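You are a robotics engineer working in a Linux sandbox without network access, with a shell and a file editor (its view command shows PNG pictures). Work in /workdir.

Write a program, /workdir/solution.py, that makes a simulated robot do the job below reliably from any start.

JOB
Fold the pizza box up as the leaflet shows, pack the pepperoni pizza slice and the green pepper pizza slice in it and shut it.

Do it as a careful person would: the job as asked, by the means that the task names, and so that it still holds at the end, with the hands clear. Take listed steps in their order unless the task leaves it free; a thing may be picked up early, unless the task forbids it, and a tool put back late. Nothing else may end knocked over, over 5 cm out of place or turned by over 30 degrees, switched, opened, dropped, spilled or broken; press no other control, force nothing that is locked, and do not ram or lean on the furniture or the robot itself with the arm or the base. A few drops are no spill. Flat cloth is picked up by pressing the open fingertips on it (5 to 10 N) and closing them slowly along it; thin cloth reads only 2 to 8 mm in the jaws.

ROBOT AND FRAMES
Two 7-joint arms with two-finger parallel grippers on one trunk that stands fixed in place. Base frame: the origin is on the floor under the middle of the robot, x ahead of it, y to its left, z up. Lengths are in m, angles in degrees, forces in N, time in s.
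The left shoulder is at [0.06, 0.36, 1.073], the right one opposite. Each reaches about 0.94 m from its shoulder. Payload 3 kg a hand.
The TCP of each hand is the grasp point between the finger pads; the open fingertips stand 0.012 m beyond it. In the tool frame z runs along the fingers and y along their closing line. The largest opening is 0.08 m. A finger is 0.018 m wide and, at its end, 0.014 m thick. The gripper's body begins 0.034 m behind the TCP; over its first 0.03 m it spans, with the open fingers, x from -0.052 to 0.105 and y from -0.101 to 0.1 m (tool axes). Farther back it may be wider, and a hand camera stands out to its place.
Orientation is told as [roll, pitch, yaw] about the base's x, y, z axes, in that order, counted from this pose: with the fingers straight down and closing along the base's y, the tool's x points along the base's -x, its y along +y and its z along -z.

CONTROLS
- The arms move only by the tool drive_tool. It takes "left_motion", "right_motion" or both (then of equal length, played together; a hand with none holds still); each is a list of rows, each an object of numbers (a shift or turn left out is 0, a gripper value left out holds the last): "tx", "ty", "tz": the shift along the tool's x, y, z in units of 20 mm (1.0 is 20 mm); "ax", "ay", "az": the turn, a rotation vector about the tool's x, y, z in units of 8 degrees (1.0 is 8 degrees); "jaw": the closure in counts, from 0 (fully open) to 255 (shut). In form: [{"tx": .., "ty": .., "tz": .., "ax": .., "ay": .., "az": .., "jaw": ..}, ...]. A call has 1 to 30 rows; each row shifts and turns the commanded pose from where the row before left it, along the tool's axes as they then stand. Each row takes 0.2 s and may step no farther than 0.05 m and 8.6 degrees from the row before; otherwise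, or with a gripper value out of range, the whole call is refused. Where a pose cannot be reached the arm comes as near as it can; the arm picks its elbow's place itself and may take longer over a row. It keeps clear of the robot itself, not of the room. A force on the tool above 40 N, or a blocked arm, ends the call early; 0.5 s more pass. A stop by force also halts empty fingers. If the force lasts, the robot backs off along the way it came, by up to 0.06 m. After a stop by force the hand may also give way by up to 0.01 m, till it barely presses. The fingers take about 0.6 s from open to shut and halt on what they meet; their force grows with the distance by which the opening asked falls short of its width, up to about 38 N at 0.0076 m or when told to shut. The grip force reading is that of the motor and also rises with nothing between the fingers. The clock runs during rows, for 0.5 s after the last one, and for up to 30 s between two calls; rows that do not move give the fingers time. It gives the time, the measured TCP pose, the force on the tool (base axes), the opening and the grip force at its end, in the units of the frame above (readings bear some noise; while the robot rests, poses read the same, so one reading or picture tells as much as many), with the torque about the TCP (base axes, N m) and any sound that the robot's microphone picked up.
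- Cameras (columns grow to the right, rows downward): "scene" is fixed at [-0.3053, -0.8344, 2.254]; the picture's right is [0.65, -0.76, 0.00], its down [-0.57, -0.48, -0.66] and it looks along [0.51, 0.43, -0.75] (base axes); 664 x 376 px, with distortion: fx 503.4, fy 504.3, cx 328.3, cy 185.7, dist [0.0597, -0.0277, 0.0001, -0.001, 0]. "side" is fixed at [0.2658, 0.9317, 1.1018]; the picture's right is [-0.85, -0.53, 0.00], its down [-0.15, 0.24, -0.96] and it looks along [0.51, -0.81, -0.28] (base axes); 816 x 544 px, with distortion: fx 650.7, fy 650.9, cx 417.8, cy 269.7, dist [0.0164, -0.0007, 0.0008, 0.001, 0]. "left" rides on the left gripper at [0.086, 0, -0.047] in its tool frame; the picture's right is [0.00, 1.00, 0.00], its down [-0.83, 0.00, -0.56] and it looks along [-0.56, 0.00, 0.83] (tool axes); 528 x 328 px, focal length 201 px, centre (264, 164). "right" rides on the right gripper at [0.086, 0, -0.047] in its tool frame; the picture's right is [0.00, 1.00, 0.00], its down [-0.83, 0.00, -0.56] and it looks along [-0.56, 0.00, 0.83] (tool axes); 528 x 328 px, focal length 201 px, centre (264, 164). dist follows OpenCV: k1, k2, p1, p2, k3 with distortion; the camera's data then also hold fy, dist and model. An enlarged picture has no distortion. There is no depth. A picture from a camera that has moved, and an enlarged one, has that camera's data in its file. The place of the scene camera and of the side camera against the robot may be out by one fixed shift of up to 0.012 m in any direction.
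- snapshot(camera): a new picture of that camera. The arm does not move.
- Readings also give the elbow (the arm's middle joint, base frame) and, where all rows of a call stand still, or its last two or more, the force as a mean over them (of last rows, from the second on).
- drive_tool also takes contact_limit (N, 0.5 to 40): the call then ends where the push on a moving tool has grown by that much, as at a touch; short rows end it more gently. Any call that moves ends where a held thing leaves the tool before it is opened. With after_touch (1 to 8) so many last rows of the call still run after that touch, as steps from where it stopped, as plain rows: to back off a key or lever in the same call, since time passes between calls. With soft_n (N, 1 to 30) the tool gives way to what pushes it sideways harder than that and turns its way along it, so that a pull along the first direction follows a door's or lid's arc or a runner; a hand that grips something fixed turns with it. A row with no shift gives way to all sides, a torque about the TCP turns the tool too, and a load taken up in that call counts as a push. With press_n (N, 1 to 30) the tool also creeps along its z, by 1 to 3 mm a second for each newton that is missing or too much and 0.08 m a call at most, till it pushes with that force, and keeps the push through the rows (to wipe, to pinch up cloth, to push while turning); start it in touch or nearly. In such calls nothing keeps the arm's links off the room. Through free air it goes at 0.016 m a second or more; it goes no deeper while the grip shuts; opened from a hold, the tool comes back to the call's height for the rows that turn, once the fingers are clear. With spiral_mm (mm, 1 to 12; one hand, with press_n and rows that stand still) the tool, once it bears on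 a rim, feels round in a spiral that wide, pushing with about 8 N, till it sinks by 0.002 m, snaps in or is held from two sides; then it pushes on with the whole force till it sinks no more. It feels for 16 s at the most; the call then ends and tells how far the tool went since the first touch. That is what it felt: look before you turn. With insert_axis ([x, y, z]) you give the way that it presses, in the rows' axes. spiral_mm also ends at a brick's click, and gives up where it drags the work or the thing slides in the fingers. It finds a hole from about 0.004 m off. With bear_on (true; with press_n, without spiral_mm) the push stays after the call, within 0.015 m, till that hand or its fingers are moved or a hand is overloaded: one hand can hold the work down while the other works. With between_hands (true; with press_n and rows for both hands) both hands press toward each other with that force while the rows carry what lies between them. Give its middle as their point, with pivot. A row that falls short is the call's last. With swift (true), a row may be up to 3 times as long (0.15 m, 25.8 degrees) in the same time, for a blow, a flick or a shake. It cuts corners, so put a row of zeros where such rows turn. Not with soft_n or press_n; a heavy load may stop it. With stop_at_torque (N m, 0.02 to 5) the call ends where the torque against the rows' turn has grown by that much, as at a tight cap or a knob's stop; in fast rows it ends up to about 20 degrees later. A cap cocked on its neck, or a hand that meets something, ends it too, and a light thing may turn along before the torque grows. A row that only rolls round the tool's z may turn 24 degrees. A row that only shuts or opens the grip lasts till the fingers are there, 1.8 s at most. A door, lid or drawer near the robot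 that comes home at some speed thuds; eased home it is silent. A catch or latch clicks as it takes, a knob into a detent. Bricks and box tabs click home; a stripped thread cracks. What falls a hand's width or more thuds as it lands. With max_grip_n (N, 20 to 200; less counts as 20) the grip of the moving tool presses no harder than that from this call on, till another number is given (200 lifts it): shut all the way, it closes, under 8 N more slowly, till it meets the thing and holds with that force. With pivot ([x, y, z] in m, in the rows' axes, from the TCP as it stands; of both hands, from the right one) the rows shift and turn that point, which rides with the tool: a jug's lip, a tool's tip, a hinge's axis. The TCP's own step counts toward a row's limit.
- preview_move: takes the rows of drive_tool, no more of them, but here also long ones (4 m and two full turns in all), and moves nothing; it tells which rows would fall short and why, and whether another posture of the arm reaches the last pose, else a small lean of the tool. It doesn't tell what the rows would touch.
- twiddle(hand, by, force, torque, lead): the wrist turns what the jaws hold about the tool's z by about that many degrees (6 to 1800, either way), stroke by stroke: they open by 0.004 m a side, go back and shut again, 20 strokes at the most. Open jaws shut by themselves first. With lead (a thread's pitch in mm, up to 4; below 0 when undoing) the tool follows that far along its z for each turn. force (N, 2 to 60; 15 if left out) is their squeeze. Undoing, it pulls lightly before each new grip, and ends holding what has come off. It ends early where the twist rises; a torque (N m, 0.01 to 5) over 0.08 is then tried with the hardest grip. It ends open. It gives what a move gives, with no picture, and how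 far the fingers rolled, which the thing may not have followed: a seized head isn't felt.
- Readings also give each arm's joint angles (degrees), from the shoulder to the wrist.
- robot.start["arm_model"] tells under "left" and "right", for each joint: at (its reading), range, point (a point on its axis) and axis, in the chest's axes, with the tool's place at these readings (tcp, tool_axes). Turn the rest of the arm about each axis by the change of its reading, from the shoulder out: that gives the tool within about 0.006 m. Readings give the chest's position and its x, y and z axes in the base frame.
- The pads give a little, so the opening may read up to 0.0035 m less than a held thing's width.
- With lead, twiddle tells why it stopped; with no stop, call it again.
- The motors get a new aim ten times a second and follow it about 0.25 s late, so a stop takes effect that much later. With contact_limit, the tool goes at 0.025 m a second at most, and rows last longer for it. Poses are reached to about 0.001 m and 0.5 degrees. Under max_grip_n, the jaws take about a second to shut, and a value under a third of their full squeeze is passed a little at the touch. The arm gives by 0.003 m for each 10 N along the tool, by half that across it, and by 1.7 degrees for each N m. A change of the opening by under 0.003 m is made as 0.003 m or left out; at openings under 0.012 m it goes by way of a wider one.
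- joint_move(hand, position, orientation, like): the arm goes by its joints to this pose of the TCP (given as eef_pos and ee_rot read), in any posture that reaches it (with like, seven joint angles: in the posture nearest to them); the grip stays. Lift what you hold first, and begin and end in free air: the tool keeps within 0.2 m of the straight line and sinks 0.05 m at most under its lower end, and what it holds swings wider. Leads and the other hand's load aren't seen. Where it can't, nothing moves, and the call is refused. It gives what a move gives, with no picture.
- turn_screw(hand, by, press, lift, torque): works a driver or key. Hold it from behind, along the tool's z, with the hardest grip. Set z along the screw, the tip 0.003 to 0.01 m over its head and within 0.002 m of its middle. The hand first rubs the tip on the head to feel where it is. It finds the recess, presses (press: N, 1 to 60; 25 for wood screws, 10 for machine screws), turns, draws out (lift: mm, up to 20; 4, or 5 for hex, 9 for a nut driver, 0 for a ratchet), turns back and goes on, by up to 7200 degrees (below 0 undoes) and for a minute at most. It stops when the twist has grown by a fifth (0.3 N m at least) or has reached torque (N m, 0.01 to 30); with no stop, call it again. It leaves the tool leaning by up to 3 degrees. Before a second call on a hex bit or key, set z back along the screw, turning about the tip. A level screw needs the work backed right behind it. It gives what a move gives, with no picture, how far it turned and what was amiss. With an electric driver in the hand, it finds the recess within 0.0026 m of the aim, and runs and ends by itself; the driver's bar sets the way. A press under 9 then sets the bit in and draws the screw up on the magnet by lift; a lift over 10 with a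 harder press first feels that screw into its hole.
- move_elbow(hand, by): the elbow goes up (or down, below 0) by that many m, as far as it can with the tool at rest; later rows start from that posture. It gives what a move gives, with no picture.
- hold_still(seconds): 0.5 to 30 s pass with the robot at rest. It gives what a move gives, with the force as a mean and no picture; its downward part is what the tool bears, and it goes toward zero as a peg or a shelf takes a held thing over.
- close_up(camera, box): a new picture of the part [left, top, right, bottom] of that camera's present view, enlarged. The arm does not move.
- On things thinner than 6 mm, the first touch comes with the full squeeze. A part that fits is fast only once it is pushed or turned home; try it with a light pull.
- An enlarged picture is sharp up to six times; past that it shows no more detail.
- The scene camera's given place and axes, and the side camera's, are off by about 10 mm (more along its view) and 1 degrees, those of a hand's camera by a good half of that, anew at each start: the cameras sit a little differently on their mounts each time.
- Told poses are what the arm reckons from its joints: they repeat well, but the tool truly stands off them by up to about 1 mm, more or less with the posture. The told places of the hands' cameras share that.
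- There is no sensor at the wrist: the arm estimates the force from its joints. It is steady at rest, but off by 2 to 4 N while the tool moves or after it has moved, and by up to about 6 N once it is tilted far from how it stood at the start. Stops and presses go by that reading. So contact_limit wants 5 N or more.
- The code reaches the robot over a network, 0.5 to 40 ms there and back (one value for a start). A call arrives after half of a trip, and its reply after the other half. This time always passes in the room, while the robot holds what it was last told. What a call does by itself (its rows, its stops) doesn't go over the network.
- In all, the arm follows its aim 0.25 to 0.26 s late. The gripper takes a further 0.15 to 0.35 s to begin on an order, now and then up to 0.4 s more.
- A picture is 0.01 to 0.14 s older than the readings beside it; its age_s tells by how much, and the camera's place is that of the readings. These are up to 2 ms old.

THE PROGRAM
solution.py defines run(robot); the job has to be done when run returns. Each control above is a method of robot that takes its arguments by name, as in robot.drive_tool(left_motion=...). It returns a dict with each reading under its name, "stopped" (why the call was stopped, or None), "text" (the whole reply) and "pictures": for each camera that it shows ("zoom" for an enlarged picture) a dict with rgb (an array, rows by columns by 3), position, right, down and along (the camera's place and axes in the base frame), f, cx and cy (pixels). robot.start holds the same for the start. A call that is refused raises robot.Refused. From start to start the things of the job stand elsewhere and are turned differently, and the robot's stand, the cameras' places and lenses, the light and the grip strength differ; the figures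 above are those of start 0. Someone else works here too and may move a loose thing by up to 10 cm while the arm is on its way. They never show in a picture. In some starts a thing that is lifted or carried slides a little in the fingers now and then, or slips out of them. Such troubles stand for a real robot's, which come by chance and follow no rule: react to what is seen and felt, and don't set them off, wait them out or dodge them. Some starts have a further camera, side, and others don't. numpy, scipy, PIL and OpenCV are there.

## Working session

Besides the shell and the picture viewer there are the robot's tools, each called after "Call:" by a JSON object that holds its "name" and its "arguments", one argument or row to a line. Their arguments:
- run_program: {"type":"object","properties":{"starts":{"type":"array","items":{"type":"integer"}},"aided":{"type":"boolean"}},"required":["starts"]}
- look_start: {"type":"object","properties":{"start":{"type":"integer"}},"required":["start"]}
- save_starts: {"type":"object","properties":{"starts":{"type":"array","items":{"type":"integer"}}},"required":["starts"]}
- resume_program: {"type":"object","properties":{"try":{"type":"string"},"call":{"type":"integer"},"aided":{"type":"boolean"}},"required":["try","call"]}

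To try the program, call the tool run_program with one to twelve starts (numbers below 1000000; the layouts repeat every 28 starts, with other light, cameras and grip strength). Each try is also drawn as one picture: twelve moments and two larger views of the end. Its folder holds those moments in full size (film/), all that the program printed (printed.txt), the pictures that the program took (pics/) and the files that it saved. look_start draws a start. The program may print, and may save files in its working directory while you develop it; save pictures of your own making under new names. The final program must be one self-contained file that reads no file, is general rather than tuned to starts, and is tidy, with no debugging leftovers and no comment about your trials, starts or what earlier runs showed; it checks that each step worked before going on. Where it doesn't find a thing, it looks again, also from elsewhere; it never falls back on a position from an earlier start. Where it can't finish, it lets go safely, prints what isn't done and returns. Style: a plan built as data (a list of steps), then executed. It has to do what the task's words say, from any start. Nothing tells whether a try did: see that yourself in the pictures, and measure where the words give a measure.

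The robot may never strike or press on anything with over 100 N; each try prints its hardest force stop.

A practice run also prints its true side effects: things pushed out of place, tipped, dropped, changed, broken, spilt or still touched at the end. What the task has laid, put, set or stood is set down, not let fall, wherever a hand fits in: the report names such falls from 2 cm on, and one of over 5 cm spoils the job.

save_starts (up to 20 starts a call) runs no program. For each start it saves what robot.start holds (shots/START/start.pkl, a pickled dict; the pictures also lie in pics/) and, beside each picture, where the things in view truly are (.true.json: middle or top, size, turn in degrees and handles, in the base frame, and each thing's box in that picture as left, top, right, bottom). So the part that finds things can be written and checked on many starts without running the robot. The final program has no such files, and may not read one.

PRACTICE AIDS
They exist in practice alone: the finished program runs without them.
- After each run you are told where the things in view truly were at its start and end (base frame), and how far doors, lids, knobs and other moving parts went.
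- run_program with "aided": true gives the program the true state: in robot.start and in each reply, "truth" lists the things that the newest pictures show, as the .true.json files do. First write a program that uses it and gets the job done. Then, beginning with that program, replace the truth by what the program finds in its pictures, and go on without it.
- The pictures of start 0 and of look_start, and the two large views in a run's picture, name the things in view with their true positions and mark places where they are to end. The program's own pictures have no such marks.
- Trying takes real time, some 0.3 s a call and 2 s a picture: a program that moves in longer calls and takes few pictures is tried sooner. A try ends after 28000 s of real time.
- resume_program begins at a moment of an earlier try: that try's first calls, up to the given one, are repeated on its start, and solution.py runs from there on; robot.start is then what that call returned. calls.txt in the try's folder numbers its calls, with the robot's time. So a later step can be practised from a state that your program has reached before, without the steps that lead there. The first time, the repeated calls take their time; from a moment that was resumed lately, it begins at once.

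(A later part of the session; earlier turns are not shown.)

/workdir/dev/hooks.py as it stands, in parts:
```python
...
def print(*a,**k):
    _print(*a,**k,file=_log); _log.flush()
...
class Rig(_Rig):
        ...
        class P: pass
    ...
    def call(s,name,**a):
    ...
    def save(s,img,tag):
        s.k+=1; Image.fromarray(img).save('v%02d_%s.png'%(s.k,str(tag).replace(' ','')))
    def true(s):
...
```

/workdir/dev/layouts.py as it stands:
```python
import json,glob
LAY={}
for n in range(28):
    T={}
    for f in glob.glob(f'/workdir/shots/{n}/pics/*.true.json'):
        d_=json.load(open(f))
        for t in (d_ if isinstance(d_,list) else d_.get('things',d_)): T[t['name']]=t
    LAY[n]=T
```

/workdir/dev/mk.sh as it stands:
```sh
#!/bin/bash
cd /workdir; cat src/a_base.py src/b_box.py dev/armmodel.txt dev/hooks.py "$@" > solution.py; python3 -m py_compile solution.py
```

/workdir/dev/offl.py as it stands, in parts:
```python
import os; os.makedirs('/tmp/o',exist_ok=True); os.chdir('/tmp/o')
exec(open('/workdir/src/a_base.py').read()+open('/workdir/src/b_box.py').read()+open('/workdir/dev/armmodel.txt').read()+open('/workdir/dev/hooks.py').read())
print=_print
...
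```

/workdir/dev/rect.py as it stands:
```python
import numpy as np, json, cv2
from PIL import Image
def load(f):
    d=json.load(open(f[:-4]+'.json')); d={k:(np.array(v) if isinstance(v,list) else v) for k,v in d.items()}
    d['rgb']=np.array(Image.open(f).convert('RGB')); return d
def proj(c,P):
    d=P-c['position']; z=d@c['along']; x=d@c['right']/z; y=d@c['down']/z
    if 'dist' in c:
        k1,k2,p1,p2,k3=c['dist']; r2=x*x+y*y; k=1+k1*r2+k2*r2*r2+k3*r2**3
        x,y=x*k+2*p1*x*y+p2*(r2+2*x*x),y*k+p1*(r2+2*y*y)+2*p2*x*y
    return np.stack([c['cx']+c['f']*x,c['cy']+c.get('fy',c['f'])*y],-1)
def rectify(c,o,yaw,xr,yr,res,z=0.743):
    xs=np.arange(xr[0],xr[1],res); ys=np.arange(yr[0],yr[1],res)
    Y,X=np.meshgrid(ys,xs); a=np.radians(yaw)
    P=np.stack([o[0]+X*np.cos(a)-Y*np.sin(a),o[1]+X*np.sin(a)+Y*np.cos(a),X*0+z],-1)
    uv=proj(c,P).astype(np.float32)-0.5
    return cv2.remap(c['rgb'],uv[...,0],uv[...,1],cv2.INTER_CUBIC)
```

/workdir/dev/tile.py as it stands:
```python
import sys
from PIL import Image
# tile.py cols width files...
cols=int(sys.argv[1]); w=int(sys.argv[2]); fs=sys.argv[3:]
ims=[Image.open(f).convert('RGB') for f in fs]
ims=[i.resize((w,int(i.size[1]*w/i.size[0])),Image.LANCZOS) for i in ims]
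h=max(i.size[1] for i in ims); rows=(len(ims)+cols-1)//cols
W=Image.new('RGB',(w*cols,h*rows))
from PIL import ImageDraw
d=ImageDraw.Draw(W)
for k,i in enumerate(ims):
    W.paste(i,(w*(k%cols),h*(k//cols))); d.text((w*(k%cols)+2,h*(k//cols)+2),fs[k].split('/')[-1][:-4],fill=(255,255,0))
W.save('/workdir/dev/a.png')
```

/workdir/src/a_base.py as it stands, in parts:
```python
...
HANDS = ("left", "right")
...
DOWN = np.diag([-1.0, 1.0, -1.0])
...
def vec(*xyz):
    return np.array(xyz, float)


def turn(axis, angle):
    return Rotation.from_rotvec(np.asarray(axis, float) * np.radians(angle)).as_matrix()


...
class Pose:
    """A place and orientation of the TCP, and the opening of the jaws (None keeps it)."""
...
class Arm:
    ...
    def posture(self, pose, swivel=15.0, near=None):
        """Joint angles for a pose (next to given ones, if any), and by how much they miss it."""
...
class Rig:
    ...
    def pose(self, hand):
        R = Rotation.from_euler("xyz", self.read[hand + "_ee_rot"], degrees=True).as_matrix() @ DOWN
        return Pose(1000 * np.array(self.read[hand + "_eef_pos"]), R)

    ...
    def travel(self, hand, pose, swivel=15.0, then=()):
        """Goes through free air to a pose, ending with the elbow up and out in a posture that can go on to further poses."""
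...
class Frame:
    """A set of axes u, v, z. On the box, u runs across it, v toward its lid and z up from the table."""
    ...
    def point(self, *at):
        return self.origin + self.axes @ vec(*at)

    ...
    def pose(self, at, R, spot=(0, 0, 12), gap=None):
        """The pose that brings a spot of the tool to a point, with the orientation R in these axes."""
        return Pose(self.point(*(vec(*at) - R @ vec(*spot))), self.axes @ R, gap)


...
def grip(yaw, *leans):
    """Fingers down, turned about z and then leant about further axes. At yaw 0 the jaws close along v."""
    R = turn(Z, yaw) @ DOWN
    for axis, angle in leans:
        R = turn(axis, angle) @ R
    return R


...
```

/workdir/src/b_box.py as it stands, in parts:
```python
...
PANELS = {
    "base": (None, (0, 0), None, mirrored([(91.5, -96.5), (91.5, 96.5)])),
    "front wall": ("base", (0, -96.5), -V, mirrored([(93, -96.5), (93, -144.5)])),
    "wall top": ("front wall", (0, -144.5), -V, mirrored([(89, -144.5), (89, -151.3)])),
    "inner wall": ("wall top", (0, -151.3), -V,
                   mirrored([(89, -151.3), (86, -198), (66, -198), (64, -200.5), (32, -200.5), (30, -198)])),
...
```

View /workdir/start0/pics/000_scene.png

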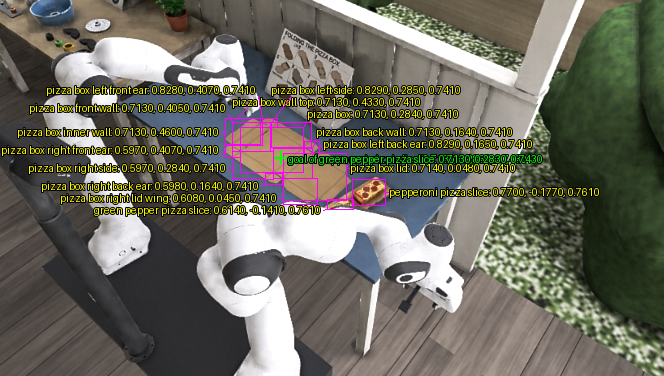

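```bash
cd /workdir; python3 - <<'E'
exec(open('dev/layouts.py').read())
import pickle,numpy as np
print(LAY[1].keys())
for k,t in LAY[1].items():
    if 'pizza box ' not in k: print(t)
for n in range(28):
    T=LAY[n]; d=pickle.load(open(f'shots/{n}/start.pkl','rb'))
    b=T.get('pizza box')
    s=' '.join('%s(%d,%d,%d)'%(k[:4],1000*t['centre'][0],1000*t['centre'][1],t.get('yaw',0)) for k,t in T.items() if 'pizza box ' not in k and 'centre' in t)
    print(n,s,list(d['pictures']),np.round(d['left_eef_pos'],2),np.round(d['right_eef_pos'],2),np.round(d['chest position'],3))
E
ls shots/1/pics
```

```text
dict_keys(['pizza box', 'pepperoni pizza slice', 'pizza box inside', 'green pepper pizza slice', 'pizza box left back ear', 'pizza box back wall', 'pizza box left side', 'pizza box left lid wing', 'pizza box lid', 'pizza box right back ear', 'pizza box right side', 'pizza box left front ear', 'serving board', 'pizza box front wall', 'pizza box wall top', 'pizza box right lid wing'])
{'name': 'pizza box', 'centre': [0.642, 0.087, 0.741], 'size': [0.183, 0.193, 0.003], 'yaw': -3.0, 'tilt': 0, 'foot_top_z': [0.74, 0.743], 'box': [148, 73, 278, 177]}
{'name': 'pepperoni pizza slice', 'centre': [0.618, -0.292, 0.761], 'size': [0.054, 0.13, 0.018], 'yaw': -115.0, 'tilt': 0, 'foot_top_z': [0.752, 0.77], 'box': [0, 110, 14, 162]}
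{'name': 'green pepper pizza slice', 'centre': [0.759, -0.367, 0.761], 'size': [0.054, 0.13, 0.018], 'yaw': -120.0, 'tilt': 0, 'foot_top_z': [0.752, 0.77], 'box': [0, 165, 22, 215]}
{'name': 'serving board', 'centre': [0.688, -0.329, 0.746], 'size': [0.1, 0.33, 0.012], 'yaw': -118.0, 'tilt': 0, 'foot_top_z': [0.74, 0.752], 'box': [0, 79, 41, 217]}
0 pizz(713,284,-180) pepp(770,-177,80) gree(614,-141,75) ['scene', 'right', 'left', 'side'] [0.59 0.3  1.04] [ 0.39 -0.62  1.01] [0.    0.    1.073]
1 pizz(642,87,-3) pepp(618,-292,-115) gree(759,-367,-120) serv(688,-329,-118) ['scene', 'right', 'left', 'side'] [0.57 0.17 1.02] [ 0.52 -0.38  1.05] [0.    0.    1.073]
2 pizz(731,213,-8) pepp(679,-252,-72) gree(833,-210,-77) serv(756,-231,-75) ['scene', 'right', 'left', 'side'] [0.52 0.3  1.01] [ 0.55 -0.16  1.06] [ 0.    -0.     1.073]
3 pizz(700,198,-8) pepp(737,-217,-95) gree(896,-240,-100) ['scene', 'right', 'left', 'side'] [0.55 0.27 1.02] [ 0.45 -0.74  0.98] [-0.    -0.     1.073]
4 pizz(681,253,29) pepp(693,-55,-88) gree(853,-57,-93) serv(773,-56,-91) ['scene', 'right', 'left', 'side'] [0.56 0.32 0.98] [ 0.63 -0.15  1.04] [0.    0.    1.073]
5 pizz(660,252,-19) pepp(703,-234,-13) gree(747,-80,-18) ['scene', 'right', 'left', 'side'] [0.61 0.3  0.98] [ 0.55 -0.12  1.04] [-0.    -0.     1.073]
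6 pizz(691,119,36) pepp(704,-260,-46) gree(825,-156,-51) serv(764,-208,-49) ['scene', 'right', 'left', 'side'] [0.5  0.21 1.01] [ 0.51 -0.21  1.06] [ 0.    -0.     1.073]
7 pizz(629,203,28) pepp(847,-62,142) gree(743,-183,137) serv(795,-123,139) ['scene', 'right', 'left', 'side'] [0.45 0.29 0.99] [ 0.55 -0.19  1.04] [-0.     0.     1.073]
8 pizz(691,179,-9) pepp(840,-300,88) gree(681,-286,83) serv(760,-293,85) ['scene', 'right', 'left', 'side'] [0.55 0.21 1.04] [ 0.58 -0.36  0.99] [0.    0.    1.073]
9 pizz(651,179,-22) pepp(733,-260,46) gree(624,-143,41) serv(678,-201,43) ['scene', 'right', 'left', 'side'] [0.53 0.32 1.04] [ 0.61 -0.18  1.04] [ 0.    -0.     1.073]
10 pizz(714,93,0) pepp(701,-193,-93) gree(860,-209,-98) serv(780,-201,-96) ['scene', 'right', 'left', 'side'] [0.53 0.22 1.03] [ 0.48 -0.28  1.02] [-0.     0.     1.073]
11 pizz(692,393,8) pepp(841,-92,151) gree(756,-227,146) serv(799,-160,148) ['scene', 'right', 'left', 'side'] [0.51 0.33 0.98] [ 0.67 -0.11  0.97] [-0.    -0.     1.073]
12 pizz(723,166,-1) pepp(710,-190,144) gree(609,-314,139) serv(659,-252,141) ['scene', 'right', 'left', 'side'] [0.51 0.17 1.03] [ 0.51 -0.25  0.99] [0.    0.    1.073]
13 pizz(649,226,24) pepp(865,-125,123) gree(726,-205,118) ['scene', 'right', 'left', 'side'] [0.57 0.28 1.07] [ 0.39 -0.61  1.01] [ 0.    -0.     1.073]
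14 pizz(616,98,17) pepp(901,-168,141) gree(793,-287,136) ['scene', 'right', 'left', 'side'] [0.57 0.15 1.08] [ 0.51 -0.23  1.04] [-0.    -0.     1.073]
15 pizz(615,70,-13) pepp(801,-428,32) gree(723,-288,27) ['scene', 'right', 'left', 'side'] [0.48 0.05 1.04] [ 0.48 -0.35  1.08] [0.    0.    1.073]
16 pizz(571,301,-8) pepp(789,-85,75) gree(637,-34,70) serv(713,-60,72) ['scene', 'right', 'left', 'side'] [0.57 0.39 1.05] [ 0.55 -0.17  1.03] [0.    0.    1.073]
17 pizz(635,232,22) pepp(685,-181,-30) gree(773,-47,-35) ['scene', 'right', 'left', 'side'] [0.45 0.28 1.06] [ 0.4  -0.6   1.01] [-0.     0.     1.073]
18 pizz(653,84,-8) pepp(705,-428,20) gree(658,-275,15) ['scene', 'right', 'left', 'side'] [0.66 0.18 1.05] [ 0.31 -0.7   0.97] [ 0.    -0.     1.073]
19 pizz(687,230,-5) pepp(906,-234,62) gree(770,-151,57) ['scene', 'right', 'left', 'side'] [0.5  0.23 1.08] [ 0.37 -0.64  1.01] [-0.    -0.     1.073]
20 pizz(640,282,9) pepp(783,-66,-168) gree(809,-224,-173) ['scene', 'right', 'left', 'side'] [0.58 0.31 0.98] [ 0.56 -0.12  1.03] [0.    0.    1.073]
21 pizz(644,249,3) pepp(862,-58,175) gree(839,-216,170) ['scene', 'right', 'left', 'side'] [0.6  0.33 1.07] [ 0.4  -0.6   1.03] [0.    0.    1.073]
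22 pizz(682,236,4) pepp(621,-101,-136) gree(727,-221,-141) serv(674,-161,-139) ['scene', 'right', 'left', 'side'] [0.54 0.31 0.99] [ 0.63 -0.19  1.02] [-0.    -0.     1.073]
23 pizz(700,110,-7) pepp(913,-218,90) gree(753,-211,85) ['scene', 'right', 'left', 'side'] [0.66 0.19 0.98] [ 0.53 -0.25  1.06] [-0.     0.     1.073]
24 pizz(616,134,-3) pepp(591,-345,1) gree(598,-185,-4) serv(595,-265,-2) ['scene', 'right', 'left', 'side'] [0.54 0.22 1.02] [ 0.46 -0.26  1.01] [0.    0.    1.073]
25 pizz(703,151,0) pepp(754,-128,89) gree(594,-118,84) serv(674,-123,86) ['scene', 'right', 'left', 'side'] [0.62 0.25 1.06] [ 0.51 -0.17  1.02] [-0.     0.     1.073]
26 pizz(699,178,38) pepp(668,-200,-60) gree(812,-129,-65) serv(740,-164,-63) ['scene', 'right', 'left', 'side'] [0.6  0.3  1.06] [ 0.59 -0.17  1.  ] [ 0.    -0.     1.073]
27 pizz(663,161,3) pepp(778,-101,121) gree(636,-175,116) serv(707,-138,118) ['scene', 'right', 'left', 'side'] [0.59 0.32 1.01] [ 0.59 -0.2   1.03] [-0.    -0.     1.073]
000_left.json
000_left.png
000_left.true.json
000_right.json
000_right.png
000_right.true.json
000_scene.json
000_scene.png
000_scene.true.json
000_side.json
000_side.png
000_side.true.json
```

```bash
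cd /workdir; cat > dev/lay.py <<'E'
exec(open('/workdir/dev/layouts.py').read()); exec(open('/workdir/dev/rect.py').read())
exec(open('/workdir/src/a_base.py').read()+open('/workdir/src/b_box.py').read())
import sys
res=0.004; xr=(0.35,1.15); yr=(-0.6,0.9)
ims=[]
for n in map(int,sys.argv[1:]):
    c=load(f'/workdir/shots/{n}/pics/000_scene.png'); im=rectify(c,(0,0),0,xr,yr,res).copy()
    c2=load(f'/workdir/shots/{n}/pics/000_side.png'); im2=rectify(c2,(0,0),0,xr,yr,res).copy()
    T=LAY[n]; b=T['pizza box']; B=Frame((1000*b['centre'][0],1000*b['centre'][1],740),b['yaw'])
    px=lambda P:np.int32(np.c_[(P[:,1]/1000-yr[0])/res,(P[:,0]/1000-xr[0])/res])
    for k,(_,_,_,o) in PANELS.items():
        cv2.polylines(im,[px(np.array([B.point(*p,0) for p in o]))],True,(255,0,255),1)
    for k in('pepperoni pizza slice','green pepper pizza slice'):
        t=T[k]; S=Frame((1000*t['centre'][0],1000*t['centre'][1],740),t['yaw'])
        cv2.polylines(im,[px(np.array([S.point(a*27,b*65,0) for a,b in((1,1),(1,-1),(-1,-1),(-1,1))]))],True,(0,255,0),1)
    im=np.ascontiguousarray(im[::-1,::-1]); cv2.putText(im,str(n),(3,15),0,0.6,(255,255,0),2); ims.append(im)
cols=4
while len(ims)%cols: ims.append(0*ims[0])
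Image.fromarray(np.vstack([np.hstack(ims[i:i+cols]) for i in range(0,len(ims),cols)])).save('/workdir/dev/a.png')
E
python3 dev/lay.py $(seq 0 27)
```

```text
(no output)
```

View /workdir/dev/a.png

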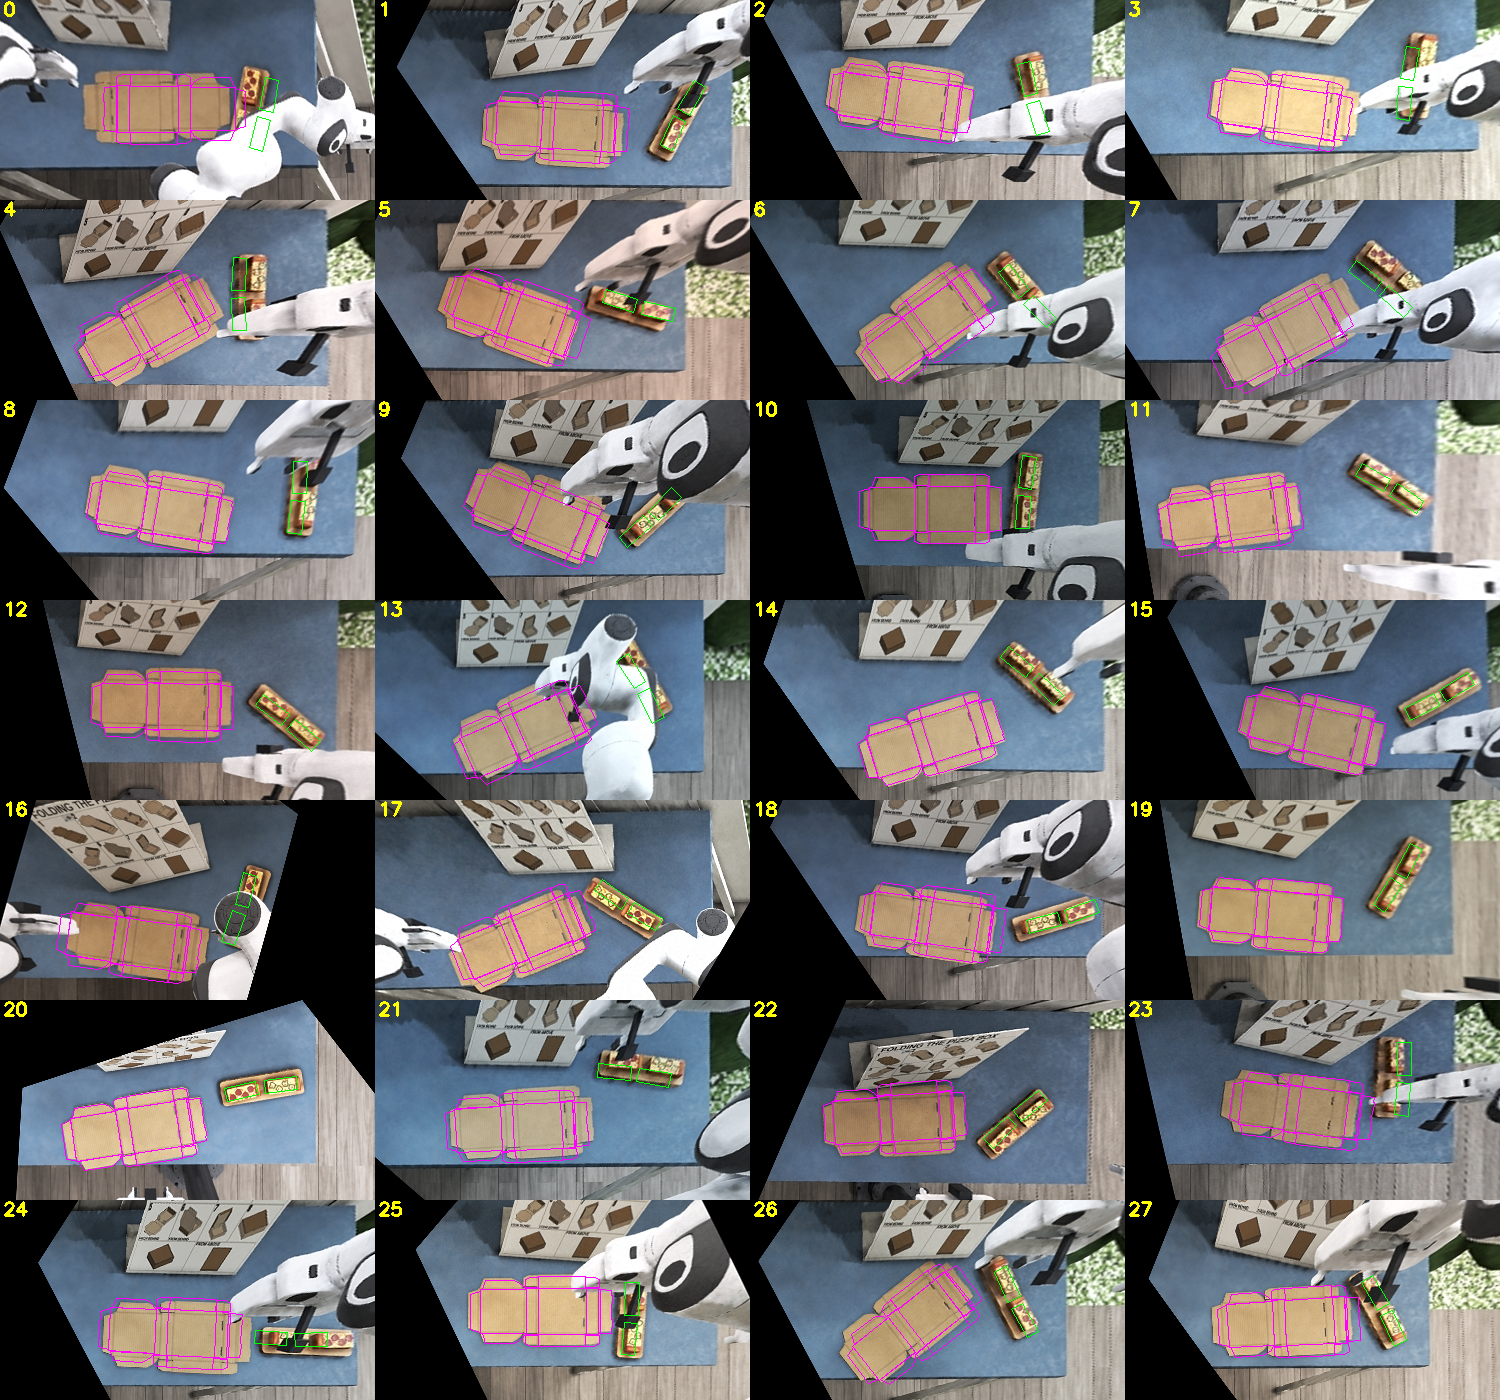

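```bash
cd /workdir; python3 - <<'E'
exec(open('dev/layouts.py').read())
print({(LAY[n]['pizza box']['centre'][2],tuple(LAY[n]['pizza box']['size'])) for n in range(28)})
print({tuple(LAY[n][k]['size']) for n in range(28) for k in LAY[n] if 'slice' in k and 'size' in LAY[n][k]})
print({tuple(LAY[n][k]['size']) for n in range(28) for k in LAY[n] if 'serv' in k})
E
cat > dev/e30.py <<'E'
def run(robot):
    r=Rig(robot); out=[]
    def shot(h,tag):
        a=r.call('snapshot',camera=h); p=a['pictures'][h]
        out.append(dict(hand=h,tag=tag,pic=p,pose=(r.pose(h).p,r.pose(h).R),truth=a.get('truth'),q=r.read[h+'_joint angles']))
    def zoom(h,box,tag):
        a=r.call('close_up',camera=h,box=box); p=a['pictures']['zoom']
        out.append(dict(hand=h,tag=tag,pic=p,pose=(r.pose(h).p,r.pose(h).R),truth=a.get('truth')))
    W=Frame((0,0,0),0)
    r.travel('right',Pose((540,-260,1120),grip(0,(V,20)),80)); r.travel('left',Pose((540,260,1120),grip(0,(V,20)),80))
    shot('left','survey'); shot('right','survey')
    B=r.true()
    zoom('left',[132,82,396,246],'z2')
    def view(h,at,yaw,lean,dist):
        R=turn(Z,yaw)@turn(V,lean)@DOWN
        return B.pose(at,R,vec(86,0,-47)+dist*vec(-0.56,0,0.83),80)
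    r.travel('right',Pose((400,-450,1100),grip(0),80))
    for at,yaw,lean,d in(((0,60,0),-90,20,300),((0,100,0),-170,25,300),((0,0,0),0,0,260)):
        r.travel('left',view('left',at,yaw-(180 if abs(B.yaw)>90 else 0),lean,d)); shot('left','cal')
    r.travel('left',Pose((400,520,1100),grip(0),80))
    for at,yaw,lean,d in(((0,-60,0),90,10,300),((0,-60,0),150,15,300),((0,-60,0),20,0,280)):
        at=np.array(at)*(-1 if abs(B.yaw)>90 else 1)
        p=view('right',at,yaw-(180 if abs(B.yaw)>90 else 0),lean,d)
        if r.arms['right'].posture(p)[1]<1: r.travel('right',p); shot('right','cal')
    pickle.dump(out,open('views.pkl','wb'))
E
dev/mk.sh dev/e30.py
```

```text
{(0.741, (0.183, 0.193, 0.003))}
{(0.054, 0.13, 0.018)}
{(0.1, 0.33, 0.012)}
```

Call:
{"name": "run_program", "arguments": {
  "starts": [1,16,4],
  "aided": true
}}

```text
start 1: the program ran to its end; ended at 33 s after 29 calls; force stops 0; side effects: none; picture: runs/063_start1/film.png
truly, at the start (base frame, m): pizza box middle [0.642, 0.087, 0.741], turned -3.0 degrees; pepperoni pizza slice middle [0.618, -0.292, 0.761], turned -115.0 degrees; pizza box inside top [0.642, 0.088, 0.743], turned -3.0 degrees; green pepper pizza slice middle [0.759, -0.367, 0.761], turned -120.0 degrees; pizza box left back ear middle [0.532, 0.212, 0.741], turned to 0.0 degrees (shut 90.0, open 0.0); pizza box back wall middle [0.648, 0.207, 0.741], turned to -0.0 degrees (shut 90.0, open 0.0); pizza box left side middle [0.526, 0.092, 0.741], turned to 0.0 degrees (shut 90.0, open 0.0); pizza box left lid wing middle [0.548, 0.331, 0.741], turned to 0.0 degrees (shut 90.0, open 0.0); pizza box lid middle [0.653, 0.323, 0.741], turned to 0.0 degrees (shut 90.0, open 0.0); pizza box right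 back ear middle [0.763, 0.201, 0.741], turned to 0.0 degrees (shut 90.0, open 0.0); pizza box right side middle [0.757, 0.081, 0.741], turned to 0.0 degrees (shut 90.0, open 0.0); pizza box left front ear middle [0.521, -0.03, 0.741], turned to -0.0 degrees (shut 90.0, open 0.0); serving board middle [0.688, -0.329, 0.746], turned -118.0 degrees; pizza box front wall middle [0.636, -0.034, 0.741], turned to -0.0 degrees (shut 90.0, open 0.0); pizza box wall top middle [0.635, -0.061, 0.741], turned to -0.0 degrees (shut 90.0, open 0.0); pizza box right lid wing middle [0.759, 0.321, 0.741], turned to 0.0 degrees (shut 90.0, open 0.0)
truly, at the end (base frame, m): pizza box middle [0.642, 0.087, 0.741], turned -3.0 degrees; pepperoni pizza slice middle [0.618, -0.292, 0.761], turned -115.0 degrees; pizza box inside top [0.642, 0.088, 0.743], turned -3.0 degrees; green pepper pizza slice middle [0.759, -0.367, 0.761], turned -120.0 degrees; pizza box left front ear middle [0.521, -0.03, 0.741], turned to -0.0 degrees (shut 90.0, open 0.0); pizza box front wall middle [0.636, -0.034, 0.741], turned to -0.0 degrees (shut 90.0, open 0.0); pizza box wall top middle [0.635, -0.061, 0.741], turned to -0.0 degrees (shut 90.0, open 0.0); pizza box left side middle [0.526, 0.092, 0.741], turned to 0.0 degrees (shut 90.0, open 0.0); pizza box inner wall middle [0.633, -0.088, 0.741], turned to 0.0 degrees (shut 90.0, open 0.0); pizza box right front ear middle [0.751, -0.041, 0.741], turned to -0.0 degrees (shut 90.0, open 0.0); pizza box right side middle [0.757, 0.081, 0.741], turned to 0.0 degrees (shut 90.0, open 0.0); pizza box left back ear middle [0.532, 0.212, 0.741], turned to 0.0 degrees (shut 90.0, open 0.0); pizza box back wall middle [0.648, 0.207, 0.741], turned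 to -0.0 degrees (shut 90.0, open 0.0); pizza box right back ear middle [0.763, 0.201, 0.741], turned to 0.0 degrees (shut 90.0, open 0.0); pizza box left lid wing middle [0.548, 0.331, 0.741], turned to 0.0 degrees (shut 90.0, open 0.0); pizza box lid middle [0.653, 0.323, 0.741], turned to 0.0 degrees (shut 90.0, open 0.0)
truly, parts that move: pizza box left back ear turns from 90 (shut) to 0 (open) degrees: 0 at the start, 0 to 0 on the way, 0 at the end; pizza box back wall turns from 90 (shut) to 0 (open) degrees: -0 at the start, -0 to -0 on the way, -0 at the end; pizza box left side turns from 90 (shut) to 0 (open) degrees: 0 at the start, 0 to 0 on the way, 0 at the end; pizza box left lid wing turns from 90 (shut) to 0 (open) degrees: 0 at the start, 0 to 0 on the way, 0 at the end; pizza box lid turns from 90 (shut) to 0 (open) degrees: 0 at the start, 0 to 0 on the way, 0 at the end; pizza box right back ear turns from 90 (shut) to 0 (open) degrees: 0 at the start, 0 to 0 on the way, 0 at the end; pizza box right side turns from 90 (shut) to 0 (open) degrees: 0 at the start, 0 to 0 on the way, 0 at the end; pizza box left front ear turns from 90 (shut) to 0 (open) degrees: -0 at the start, -0 to -0 on the way, -0 at the end

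start 16: the program ran to its end; ended at 36 s after 29 calls; force stops 0; side effects: none; picture: runs/063_start16/film.png
truly, at the start (base frame, m): pizza box middle [0.571, 0.301, 0.741], turned -8.0 degrees; pepperoni pizza slice middle [0.789, -0.085, 0.761], turned 75.0 degrees; pizza box inside top [0.571, 0.303, 0.743], turned -8.0 degrees; green pepper pizza slice middle [0.637, -0.034, 0.761], turned 70.0 degrees; pizza box back wall middle [0.587, 0.421, 0.741], turned to -0.0 degrees (shut 90.0, open 0.0); pizza box left back ear middle [0.473, 0.436, 0.741], turned to 0.0 degrees (shut 90.0, open 0.0); pizza box right back ear middle [0.701, 0.404, 0.741], turned to 0.0 degrees (shut 90.0, open 0.0); pizza box left side middle [0.456, 0.317, 0.741], turned to 0.0 degrees (shut 90.0, open 0.0); pizza box lid middle [0.603, 0.535, 0.741], turned to 0.0 degrees (shut 90.0, open 0.0); pizza box right side middle [0.685, 0.285, 0.741], turned to 0.0 degrees (shut 90.0, open 0.0); serving board middle [0.713, -0.06, 0.746], turned 72.0 degrees; pizza box left lid wing middle [0.499, 0.553, 0.741], turned to 0.0 degrees (shut 90.0, open 0.0); pizza box right lid wing middle [0.708, 0.524, 0.741], turned to 0.0 degrees (shut 90.0, open 0.0); pizza box front wall middle [0.554, 0.182, 0.741], turned to -0.0 degrees (shut 90.0, open 0.0); pizza box left front ear middle [0.439, 0.196, 0.741], turned to -0.0 degrees (shut 90.0, open 0.0); pizza box wall top middle [0.55, 0.155, 0.741], turned to -0.0 degrees (shut 90.0, open 0.0)
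truly, at the end (base frame, m): pizza box middle [0.571, 0.301, 0.741], turned -8.0 degrees; pepperoni pizza slice middle [0.789, -0.085, 0.761], turned 75.0 degrees; pizza box inside top [0.571, 0.303, 0.743], turned -8.0 degrees; green pepper pizza slice middle [0.637, -0.034, 0.761], turned 70.0 degrees; pizza box left front ear middle [0.439, 0.196, 0.741], turned to -0.0 degrees (shut 90.0, open 0.0); pizza box front wall middle [0.554, 0.182, 0.741], turned to -0.0 degrees (shut 90.0, open 0.0); pizza box wall top middle [0.55, 0.155, 0.741], turned to -0.0 degrees (shut 90.0, open 0.0); pizza box left side middle [0.456, 0.317, 0.741], turned to 0.0 degrees (shut 90.0, open 0.0); pizza box inner wall middle [0.546, 0.128, 0.741], turned to 0.0 degrees (shut 90.0, open 0.0); pizza box right front ear middle [0.668, 0.164, 0.741], turned to -0.0 degrees (shut 90.0, open 0.0); pizza box right side middle [0.685, 0.285, 0.741], turned to 0.0 degrees (shut 90.0, open 0.0); pizza box left back ear middle [0.473, 0.436, 0.741], turned to 0.0 degrees (shut 90.0, open 0.0); pizza box back wall middle [0.587, 0.421, 0.741], turned to -0.0 degrees (shut 90.0, open 0.0); pizza box right back ear middle [0.701, 0.404, 0.741], turned to 0.0 degrees (shut 90.0, open 0.0); pizza box left lid wing middle [0.499, 0.553, 0.741], turned to 0.0 degrees (shut 90.0, open 0.0); pizza box lid middle [0.603, 0.535, 0.741], turned to 0.0 degrees (shut 90.0, open 0.0)
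truly, parts that move: pizza box back wall turns from 90 (shut) to 0 (open) degrees: -0 at the start, -0 to -0 on the way, -0 at the end; pizza box left back ear turns from 90 (shut) to 0 (open) degrees: 0 at the start, 0 to 0 on the way, 0 at the end; pizza box right back ear turns from 90 (shut) to 0 (open) degrees: 0 at the start, 0 to 0 on the way, 0 at the end; pizza box left side turns from 90 (shut) to 0 (open) degrees: 0 at the start, 0 to 0 on the way, 0 at the end; pizza box lid turns from 90 (shut) to 0 (open) degrees: 0 at the start, 0 to 0 on the way, 0 at the end; pizza box right side turns from 90 (shut) to 0 (open) degrees: 0 at the start, 0 to 0 on the way, 0 at the end; pizza box left lid wing turns from 90 (shut) to 0 (open) degrees: 0 at the start, 0 to 0 on the way, 0 at the end; pizza box right lid wing turns from 90 (shut) to 0 (open) degrees: 0 at the start, 0 to 0 on the way, 0 at the end

start 4: the program ran to its end; ended at 26 s after 23 calls; force stops 0; side effects: none; picture: runs/063_start4/film.png
truly, at the start (base frame, m): pizza box middle [0.681, 0.253, 0.741], turned 29.0 degrees; pepperoni pizza slice middle [0.693, -0.055, 0.761], turned -88.0 degrees; pizza box inside top [0.68, 0.255, 0.743], turned 29.0 degrees; green pepper pizza slice middle [0.853, -0.057, 0.761], turned -93.0 degrees; pizza box left back ear middle [0.521, 0.302, 0.741], turned to 0.0 degrees (shut 90.0, open 0.0); pizza box back wall middle [0.622, 0.359, 0.741], turned to -0.0 degrees (shut 90.0, open 0.0); pizza box left side middle [0.58, 0.197, 0.741], turned to 0.0 degrees (shut 90.0, open 0.0); pizza box left lid wing middle [0.471, 0.41, 0.741], turned to 0.0 degrees (shut 90.0, open 0.0); pizza box lid middle [0.565, 0.459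, 0.741], turned to 0.0 degrees (shut 90.0, open 0.0); pizza box right back ear middle [0.723, 0.415, 0.741], turned to 0.0 degrees (shut 90.0, open 0.0); pizza box right lid wing middle [0.656, 0.514, 0.741], turned to 0.0 degrees (shut 90.0, open 0.0); pizza box right side middle [0.782, 0.31, 0.741], turned to 0.0 degrees (shut 90.0, open 0.0); pizza box left front ear middle [0.64, 0.09, 0.741], turned to -0.0 degrees (shut 90.0, open 0.0); serving board middle [0.773, -0.056, 0.746], turned -91.0 degrees; pizza box lid flap middle [0.511, 0.556, 0.741], turned to 0.0 degrees (shut 90.0, open 0.0); pizza box front wall middle [0.74, 0.148, 0.741], turned to -0.0 degrees (shut 90.0, open 0.0)
truly, at the end (base frame, m): pizza box middle [0.681, 0.253, 0.741], turned 29.0 degrees; pepperoni pizza slice middle [0.693, -0.055, 0.761], turned -88.0 degrees; pizza box inside top [0.68, 0.255, 0.743], turned 29.0 degrees; green pepper pizza slice middle [0.853, -0.057, 0.761], turned -93.0 degrees; pizza box left front ear middle [0.64, 0.09, 0.741], turned to -0.0 degrees (shut 90.0, open 0.0); pizza box front wall middle [0.74, 0.148, 0.741], turned to -0.0 degrees (shut 90.0, open 0.0); pizza box wall top middle [0.754, 0.124, 0.741], turned to -0.0 degrees (shut 90.0, open 0.0); pizza box left side middle [0.58, 0.197, 0.741], turned to 0.0 degrees (shut 90.0, open 0.0); pizza box inner wall middle [0.767, 0.101, 0.741], turned to 0.0 degrees (shut 90.0, open 0.0); pizza box right front ear middle [0.842, 0.203, 0.741], turned to -0.0 degrees (shut 90.0, open 0.0); pizza box right side middle [0.782, 0.31, 0.741], turned to 0.0 degrees (shut 90.0, open 0.0); pizza box left back ear middle [0.521, 0.302, 0.741], turned to 0.0 degrees (shut 90.0, open 0.0); pizza box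 back wall middle [0.622, 0.359, 0.741], turned to -0.0 degrees (shut 90.0, open 0.0); serving board middle [0.773, -0.056, 0.746], turned -91.0 degrees; pizza box right back ear middle [0.723, 0.415, 0.741], turned to 0.0 degrees (shut 90.0, open 0.0); pizza box left lid wing middle [0.471, 0.41, 0.741], turned to 0.0 degrees (shut 90.0, open 0.0)
truly, parts that move: pizza box left back ear turns from 90 (shut) to 0 (open) degrees: 0 at the start, 0 to 0 on the way, 0 at the end; pizza box back wall turns from 90 (shut) to 0 (open) degrees: -0 at the start, -0 to -0 on the way, -0 at the end; pizza box left side turns from 90 (shut) to 0 (open) degrees: 0 at the start, 0 to 0 on the way, 0 at the end; pizza box left lid wing turns from 90 (shut) to 0 (open) degrees: 0 at the start, 0 to 0 on the way, 0 at the end; pizza box lid turns from 90 (shut) to 0 (open) degrees: 0 at the start, 0 to 0 on the way, 0 at the end; pizza box right back ear turns from 90 (shut) to 0 (open) degrees: 0 at the start, 0 to 0 on the way, 0 at the end; pizza box right lid wing turns from 90 (shut) to 0 (open) degrees: 0 at the start, 0 to 0 on the way, 0 at the end; pizza box right side turns from 90 (shut) to 0 (open) degrees: 0 at the start, 0 to 0 on the way, 0 at the end
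```

```bash
cd /workdir; ls runs/063_start16 runs/063_start16/pics; cat runs/063_start*/log.txt; python3 dev/tile.py 3 528 $(ls runs/063_start16/pics/*.png | grep -v 000_) ; python3 - <<'E'
import pickle
v=pickle.load(open('/workdir/runs/063_start16/views.pkl','rb'))
for x in v[:3]:
    print({k:(q if k!='rgb' else q.shape) for k,q in x['pic'].items()},x['pose'])
E
```

```text
runs/063_start16:
calls.txt
film
film.png
log.txt
pics
printed.txt
rec.pkl
solution.py
views.pkl

runs/063_start16/pics:
000_left.json
000_left.png
000_right.json
000_right.png
000_scene.json
000_scene.png
000_side.json
000_side.png
005_left.json
005_left.png
006_right.json
006_right.png
007_zoom.json
007_zoom.png
013_left.json
013_left.png
017_left.json
017_left.png
021_left.json
021_left.png
027_right.json
027_right.png
030_right.json
030_right.png
034_right.json
034_right.png
{'position': array([0.4748, 0.2607, 1.1935]), 'right': array([ 9.0e-04,  1.0e+00, -4.1e-03]), 'down': array([9.694e-01, 1.000e-04, 2.455e-01]), 'along': array([ 0.2456, -0.0041, -0.9694]), 'f': 200.7, 'cx': 264.0, 'cy': 164.0, 'age_s': 0.045, 'rgb': (328, 528, 3)} (array([ 540.1,  260.2, 1119.6]), array([[-0.9402824 ,  0.00230249, -0.34038759],
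       [ 0.00328222,  0.99999196, -0.00230249],
       [ 0.34037955, -0.00328222, -0.9402824 ]]))
{'position': array([ 0.4765, -0.2602,  1.1932]), 'right': array([-1.0e-04,  1.0e+00, -4.2e-03]), 'down': array([0.9699, 0.0011, 0.2433]), 'along': array([ 0.2433, -0.004 , -0.9699]), 'f': 200.7, 'cx': 264.0, 'cy': 164.0, 'age_s': 0.021, 'rgb': (328, 528, 3)} (array([ 540.3, -260.1, 1120. ]), array([[-9.39691190e-01,  5.51446454e-04, -3.42023631e-01],
       [ 1.64007219e-03,  9.99994468e-01, -2.89371228e-03],
       [ 3.42020143e-01, -3.28013938e-03, -9.39686896e-01]]))
{'position': array([0.4748, 0.2607, 1.1935]), 'right': array([ 9.0e-04,  1.0e+00, -4.1e-03]), 'down': array([9.694e-01, 1.000e-04, 2.455e-01]), 'along': array([ 0.2456, -0.0041, -0.9694]), 'f': 401.5, 'cx': 264.0, 'cy': 164.0, 'age_s': 0.041, 'rgb': (328, 528, 3)} (array([ 540.1,  260.2, 1119.6]), array([[-0.9402824 ,  0.00230249, -0.34038759],
       [ 0.00328222,  0.99999196, -0.00230249],
       [ 0.34037955, -0.00328222, -0.9402824 ]]))
```

View /workdir/dev/a.png

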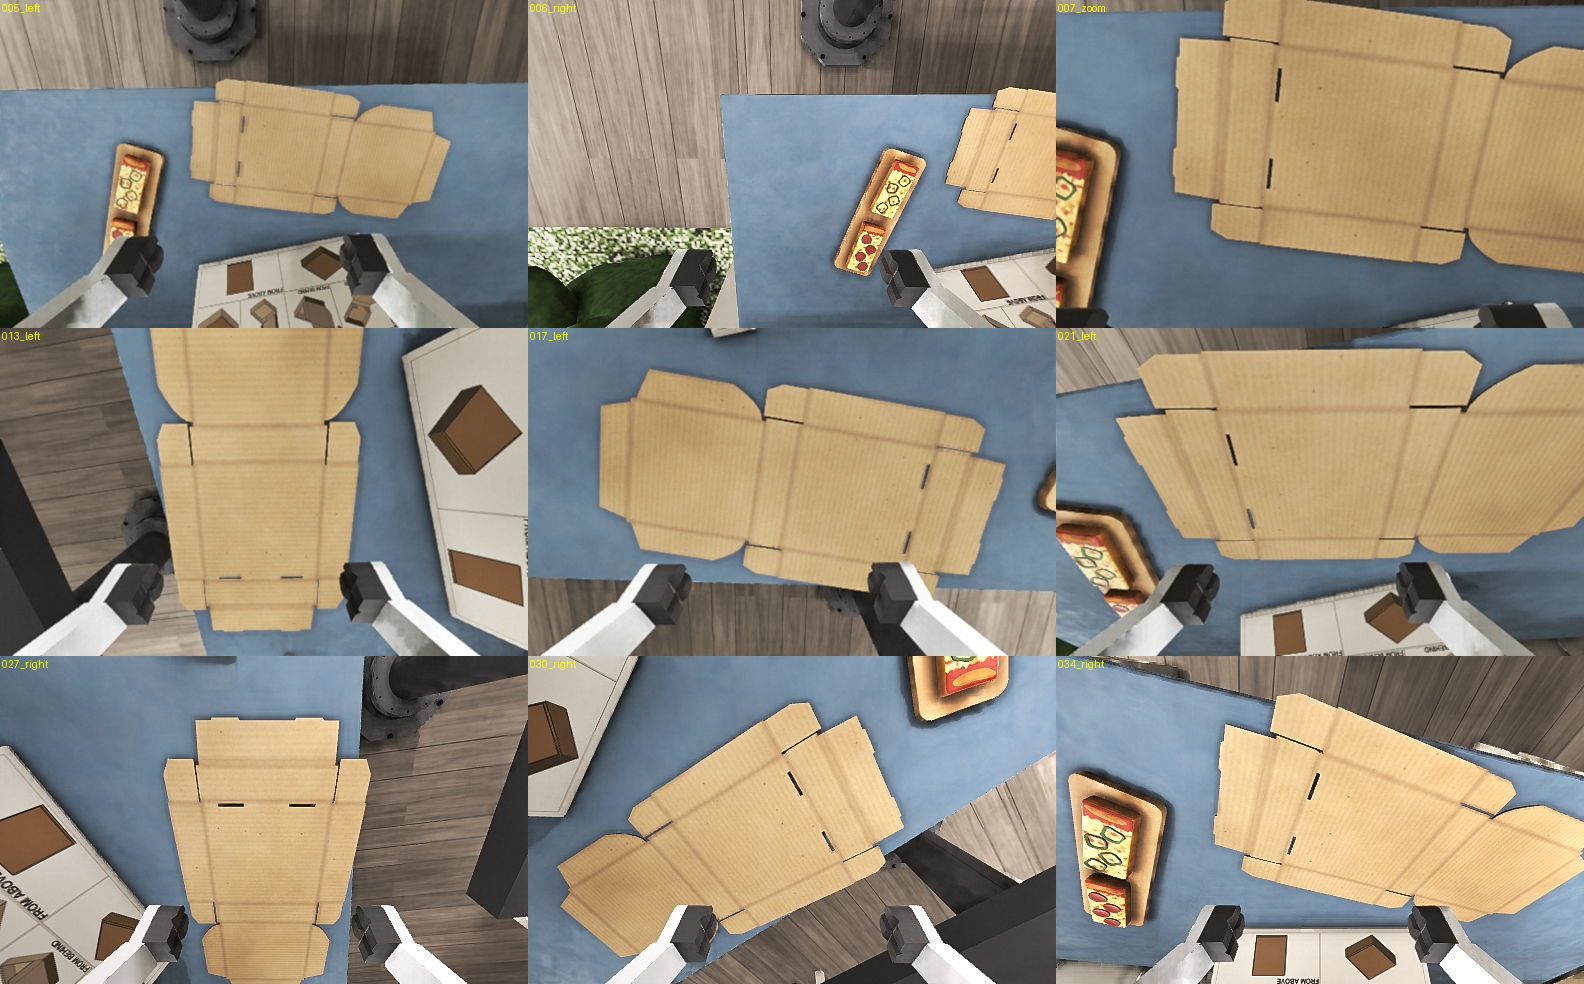

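```bash
cd /workdir; cat > /tmp/col.py <<'E'
exec(open('/workdir/dev/layouts.py').read()); exec(open('/workdir/dev/rect.py').read())
exec(open('/workdir/src/a_base.py').read()+open('/workdir/src/b_box.py').read())
np.set_printoptions(precision=2,suppress=True,linewidth=200)
out=[]
for n in range(28):
    T=LAY[n]; b=T['pizza box']; B=Frame((1000*b['centre'][0],1000*b['centre'][1],743),b['yaw'])
    row=[]
    for h in HANDS:
        c=load(f'/workdir/shots/{n}/pics/000_{h}.png'); im=cv2.GaussianBlur(c['rgb'].astype(np.float32),(0,0),1)+6
        w=np.log(im[...,0]/im[...,2]); g=np.log(im[...,1]/im[...,2])
        P=np.array([B.point(u,v,0) for u in range(-70,71,10) for v in range(-60,300,10)])/1000
        uv=np.int32(proj(c,P)); ok=(uv[:,0]>0)&(uv[:,0]<528)&(uv[:,1]>0)&(uv[:,1]<225)&((P-c['position'])@c['along']>0)
        cw=np.percentile(w[uv[ok,1],uv[ok,0]],[5,50,95]) if ok.sum()>20 else None
        rgb=np.median(c['rgb'][uv[ok,1],uv[ok,0]],0) if ok.sum()>20 else None
        tw=np.percentile(w[w<-0.08],[5,50,95]) if (w<-0.08).mean()>0.05 else None
        row.append((cw,rgb,tw))
    print(n,*[x for r in row for x in r if x is not None])
E
python3 /tmp/col.py; python3 dev/tile.py 5 316 $(for n in 2 3 5 7 10 11 13 15 19 20 22 23 25 26 27; do echo shots/$n/pics/000_right.png; done)
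```

```text
0 [0.39 0.42 0.45] [186. 157. 119.] [-0.42 -0.38 -0.28] [-0.36 -0.33 -0.17]
1 [0.47 0.49 0.53] [186. 156. 111.] [-0.4  -0.36 -0.27] [0.46 0.49 0.51] [191. 158. 116.] [-0.38 -0.34 -0.27]
2 [0.43 0.46 0.49] [184.  160.  114.5] [-0.41 -0.37 -0.24] [0.45 0.48 0.53] [196. 166. 120.] [-0.37 -0.34 -0.25]
3 [0.39 0.42 0.47] [213. 187. 138.] [-0.36 -0.32 -0.23] [-0.32 -0.29 -0.18]
4 [0.46 0.49 0.53] [209. 171. 125.] [-0.37 -0.33 -0.24] [0.37 0.41 0.44] [203. 177. 133.] [-0.43 -0.38 -0.31]
5 [0.33 0.37 0.42] [219. 194. 149.] [-0.46 -0.43 -0.25] [0.3  0.34 0.39] [203. 181. 144.] [-0.46 -0.37 -0.21]
6 [0.36 0.38 0.41] [203.  180.5 136. ] [-0.51 -0.46 -0.1 ] [0.46 0.49 0.52] [217.  180.  130.5] [-0.38 -0.35 -0.25]
7 [0.26 0.28 0.3 ] [221. 195. 166.] [-0.48 -0.42 -0.1 ] [0.28 0.31 0.32] [222. 197. 162.] [-0.45 -0.35 -0.22]
8 [0.32 0.35 0.37] [226. 198. 158.] [-0.36 -0.3  -0.23] [-0.47 -0.39 -0.1 ]
9 [0.39 0.44 0.49] [214. 182. 136.] [-0.38 -0.35 -0.27] [0.38 0.41 0.47] [176. 152. 115.] [-0.41 -0.35 -0.28]
10 [0.39 0.42 0.45] [187. 164. 121.] [-0.45 -0.42 -0.27] [0.39 0.41 0.45] [184. 163. 120.] [-0.45 -0.41 -0.23]
11 [0.42 0.45 0.48] [195. 165. 121.] [-0.38 -0.34 -0.2 ] [-0.41 -0.36 -0.29]
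12 [0.43 0.46 0.49] [202. 170. 125.] [-0.33 -0.29 -0.22] [0.32 0.35 0.39] [255. 244. 178.] [-0.29 -0.25 -0.18]
13 [0.35 0.37 0.4 ] [164. 142. 112.] [-0.5  -0.46 -0.16] [-0.5  -0.47 -0.09]
14 [0.33 0.36 0.39] [218. 191. 150.] [-0.46 -0.42 -0.29] [0.23 0.26 0.28] [186. 172. 143.] [-0.54 -0.47 -0.12]
15 [0.36 0.39 0.42] [183. 159. 122.] [-0.46 -0.42 -0.24] [0.28 0.31 0.35] [190. 168. 138.] [-0.54 -0.47 -0.09]
16 [0.46 0.5  0.54] [199. 167. 117.] [-0.34 -0.31 -0.22] [0.47 0.49 0.51] [247. 207. 149.] [-0.32 -0.28 -0.23]
17 [0.28 0.3  0.32] [206. 185. 151.] [-0.41 -0.35 -0.27] [-0.4  -0.34 -0.18]
18 [0.32 0.35 0.38] [185. 163. 129.] [-0.52 -0.48 -0.1 ] [-0.39 -0.36 -0.16]
19 [0.47 0.5  0.53] [206.  176.  122.5] [-0.35 -0.32 -0.22] [-0.35 -0.32 -0.18]
20 [0.32 0.36 0.4 ] [187. 167. 129.] [-0.46 -0.41 -0.1 ] [0.41 0.43 0.45] [224. 192. 144.] [-0.32 -0.25 -0.2 ]
21 [0.24 0.26 0.28] [214. 197. 163.] [-0.55 -0.5  -0.11] [-0.51 -0.44 -0.09]
22 [0.37 0.41 0.45] [164. 143. 107.] [-0.49 -0.45 -0.19] [0.55 0.59 0.62] [205. 159. 112.] [-0.3  -0.26 -0.2 ]
23 [0.43 0.45 0.51] [209. 176. 131.] [-0.39 -0.36 -0.25] [0.34 0.36 0.41] [180.  158.5 124. ] [-0.45 -0.39 -0.23]
24 [0.35 0.38 0.41] [198. 178. 134.] [-0.5  -0.46 -0.1 ] [0.33 0.35 0.38] [206. 185. 143.] [-0.47 -0.42 -0.11]
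25 [0.45 0.49 0.53] [187. 159. 112.] [-0.34 -0.31 -0.23] [0.4  0.42 0.48] [181. 158. 116.] [-0.38 -0.33 -0.25]
26 [0.32 0.39 0.43] [254. 226. 170.] [-0.37 -0.33 -0.25] [0.4  0.43 0.46] [219. 191. 140.] [-0.35 -0.28 -0.23]
27 [0.38 0.42 0.46] [214.  186.5 138. ] [-0.39 -0.36 -0.26] [0.42 0.45 0.48] [214. 184. 134.] [-0.33 -0.27 -0.2 ]
```

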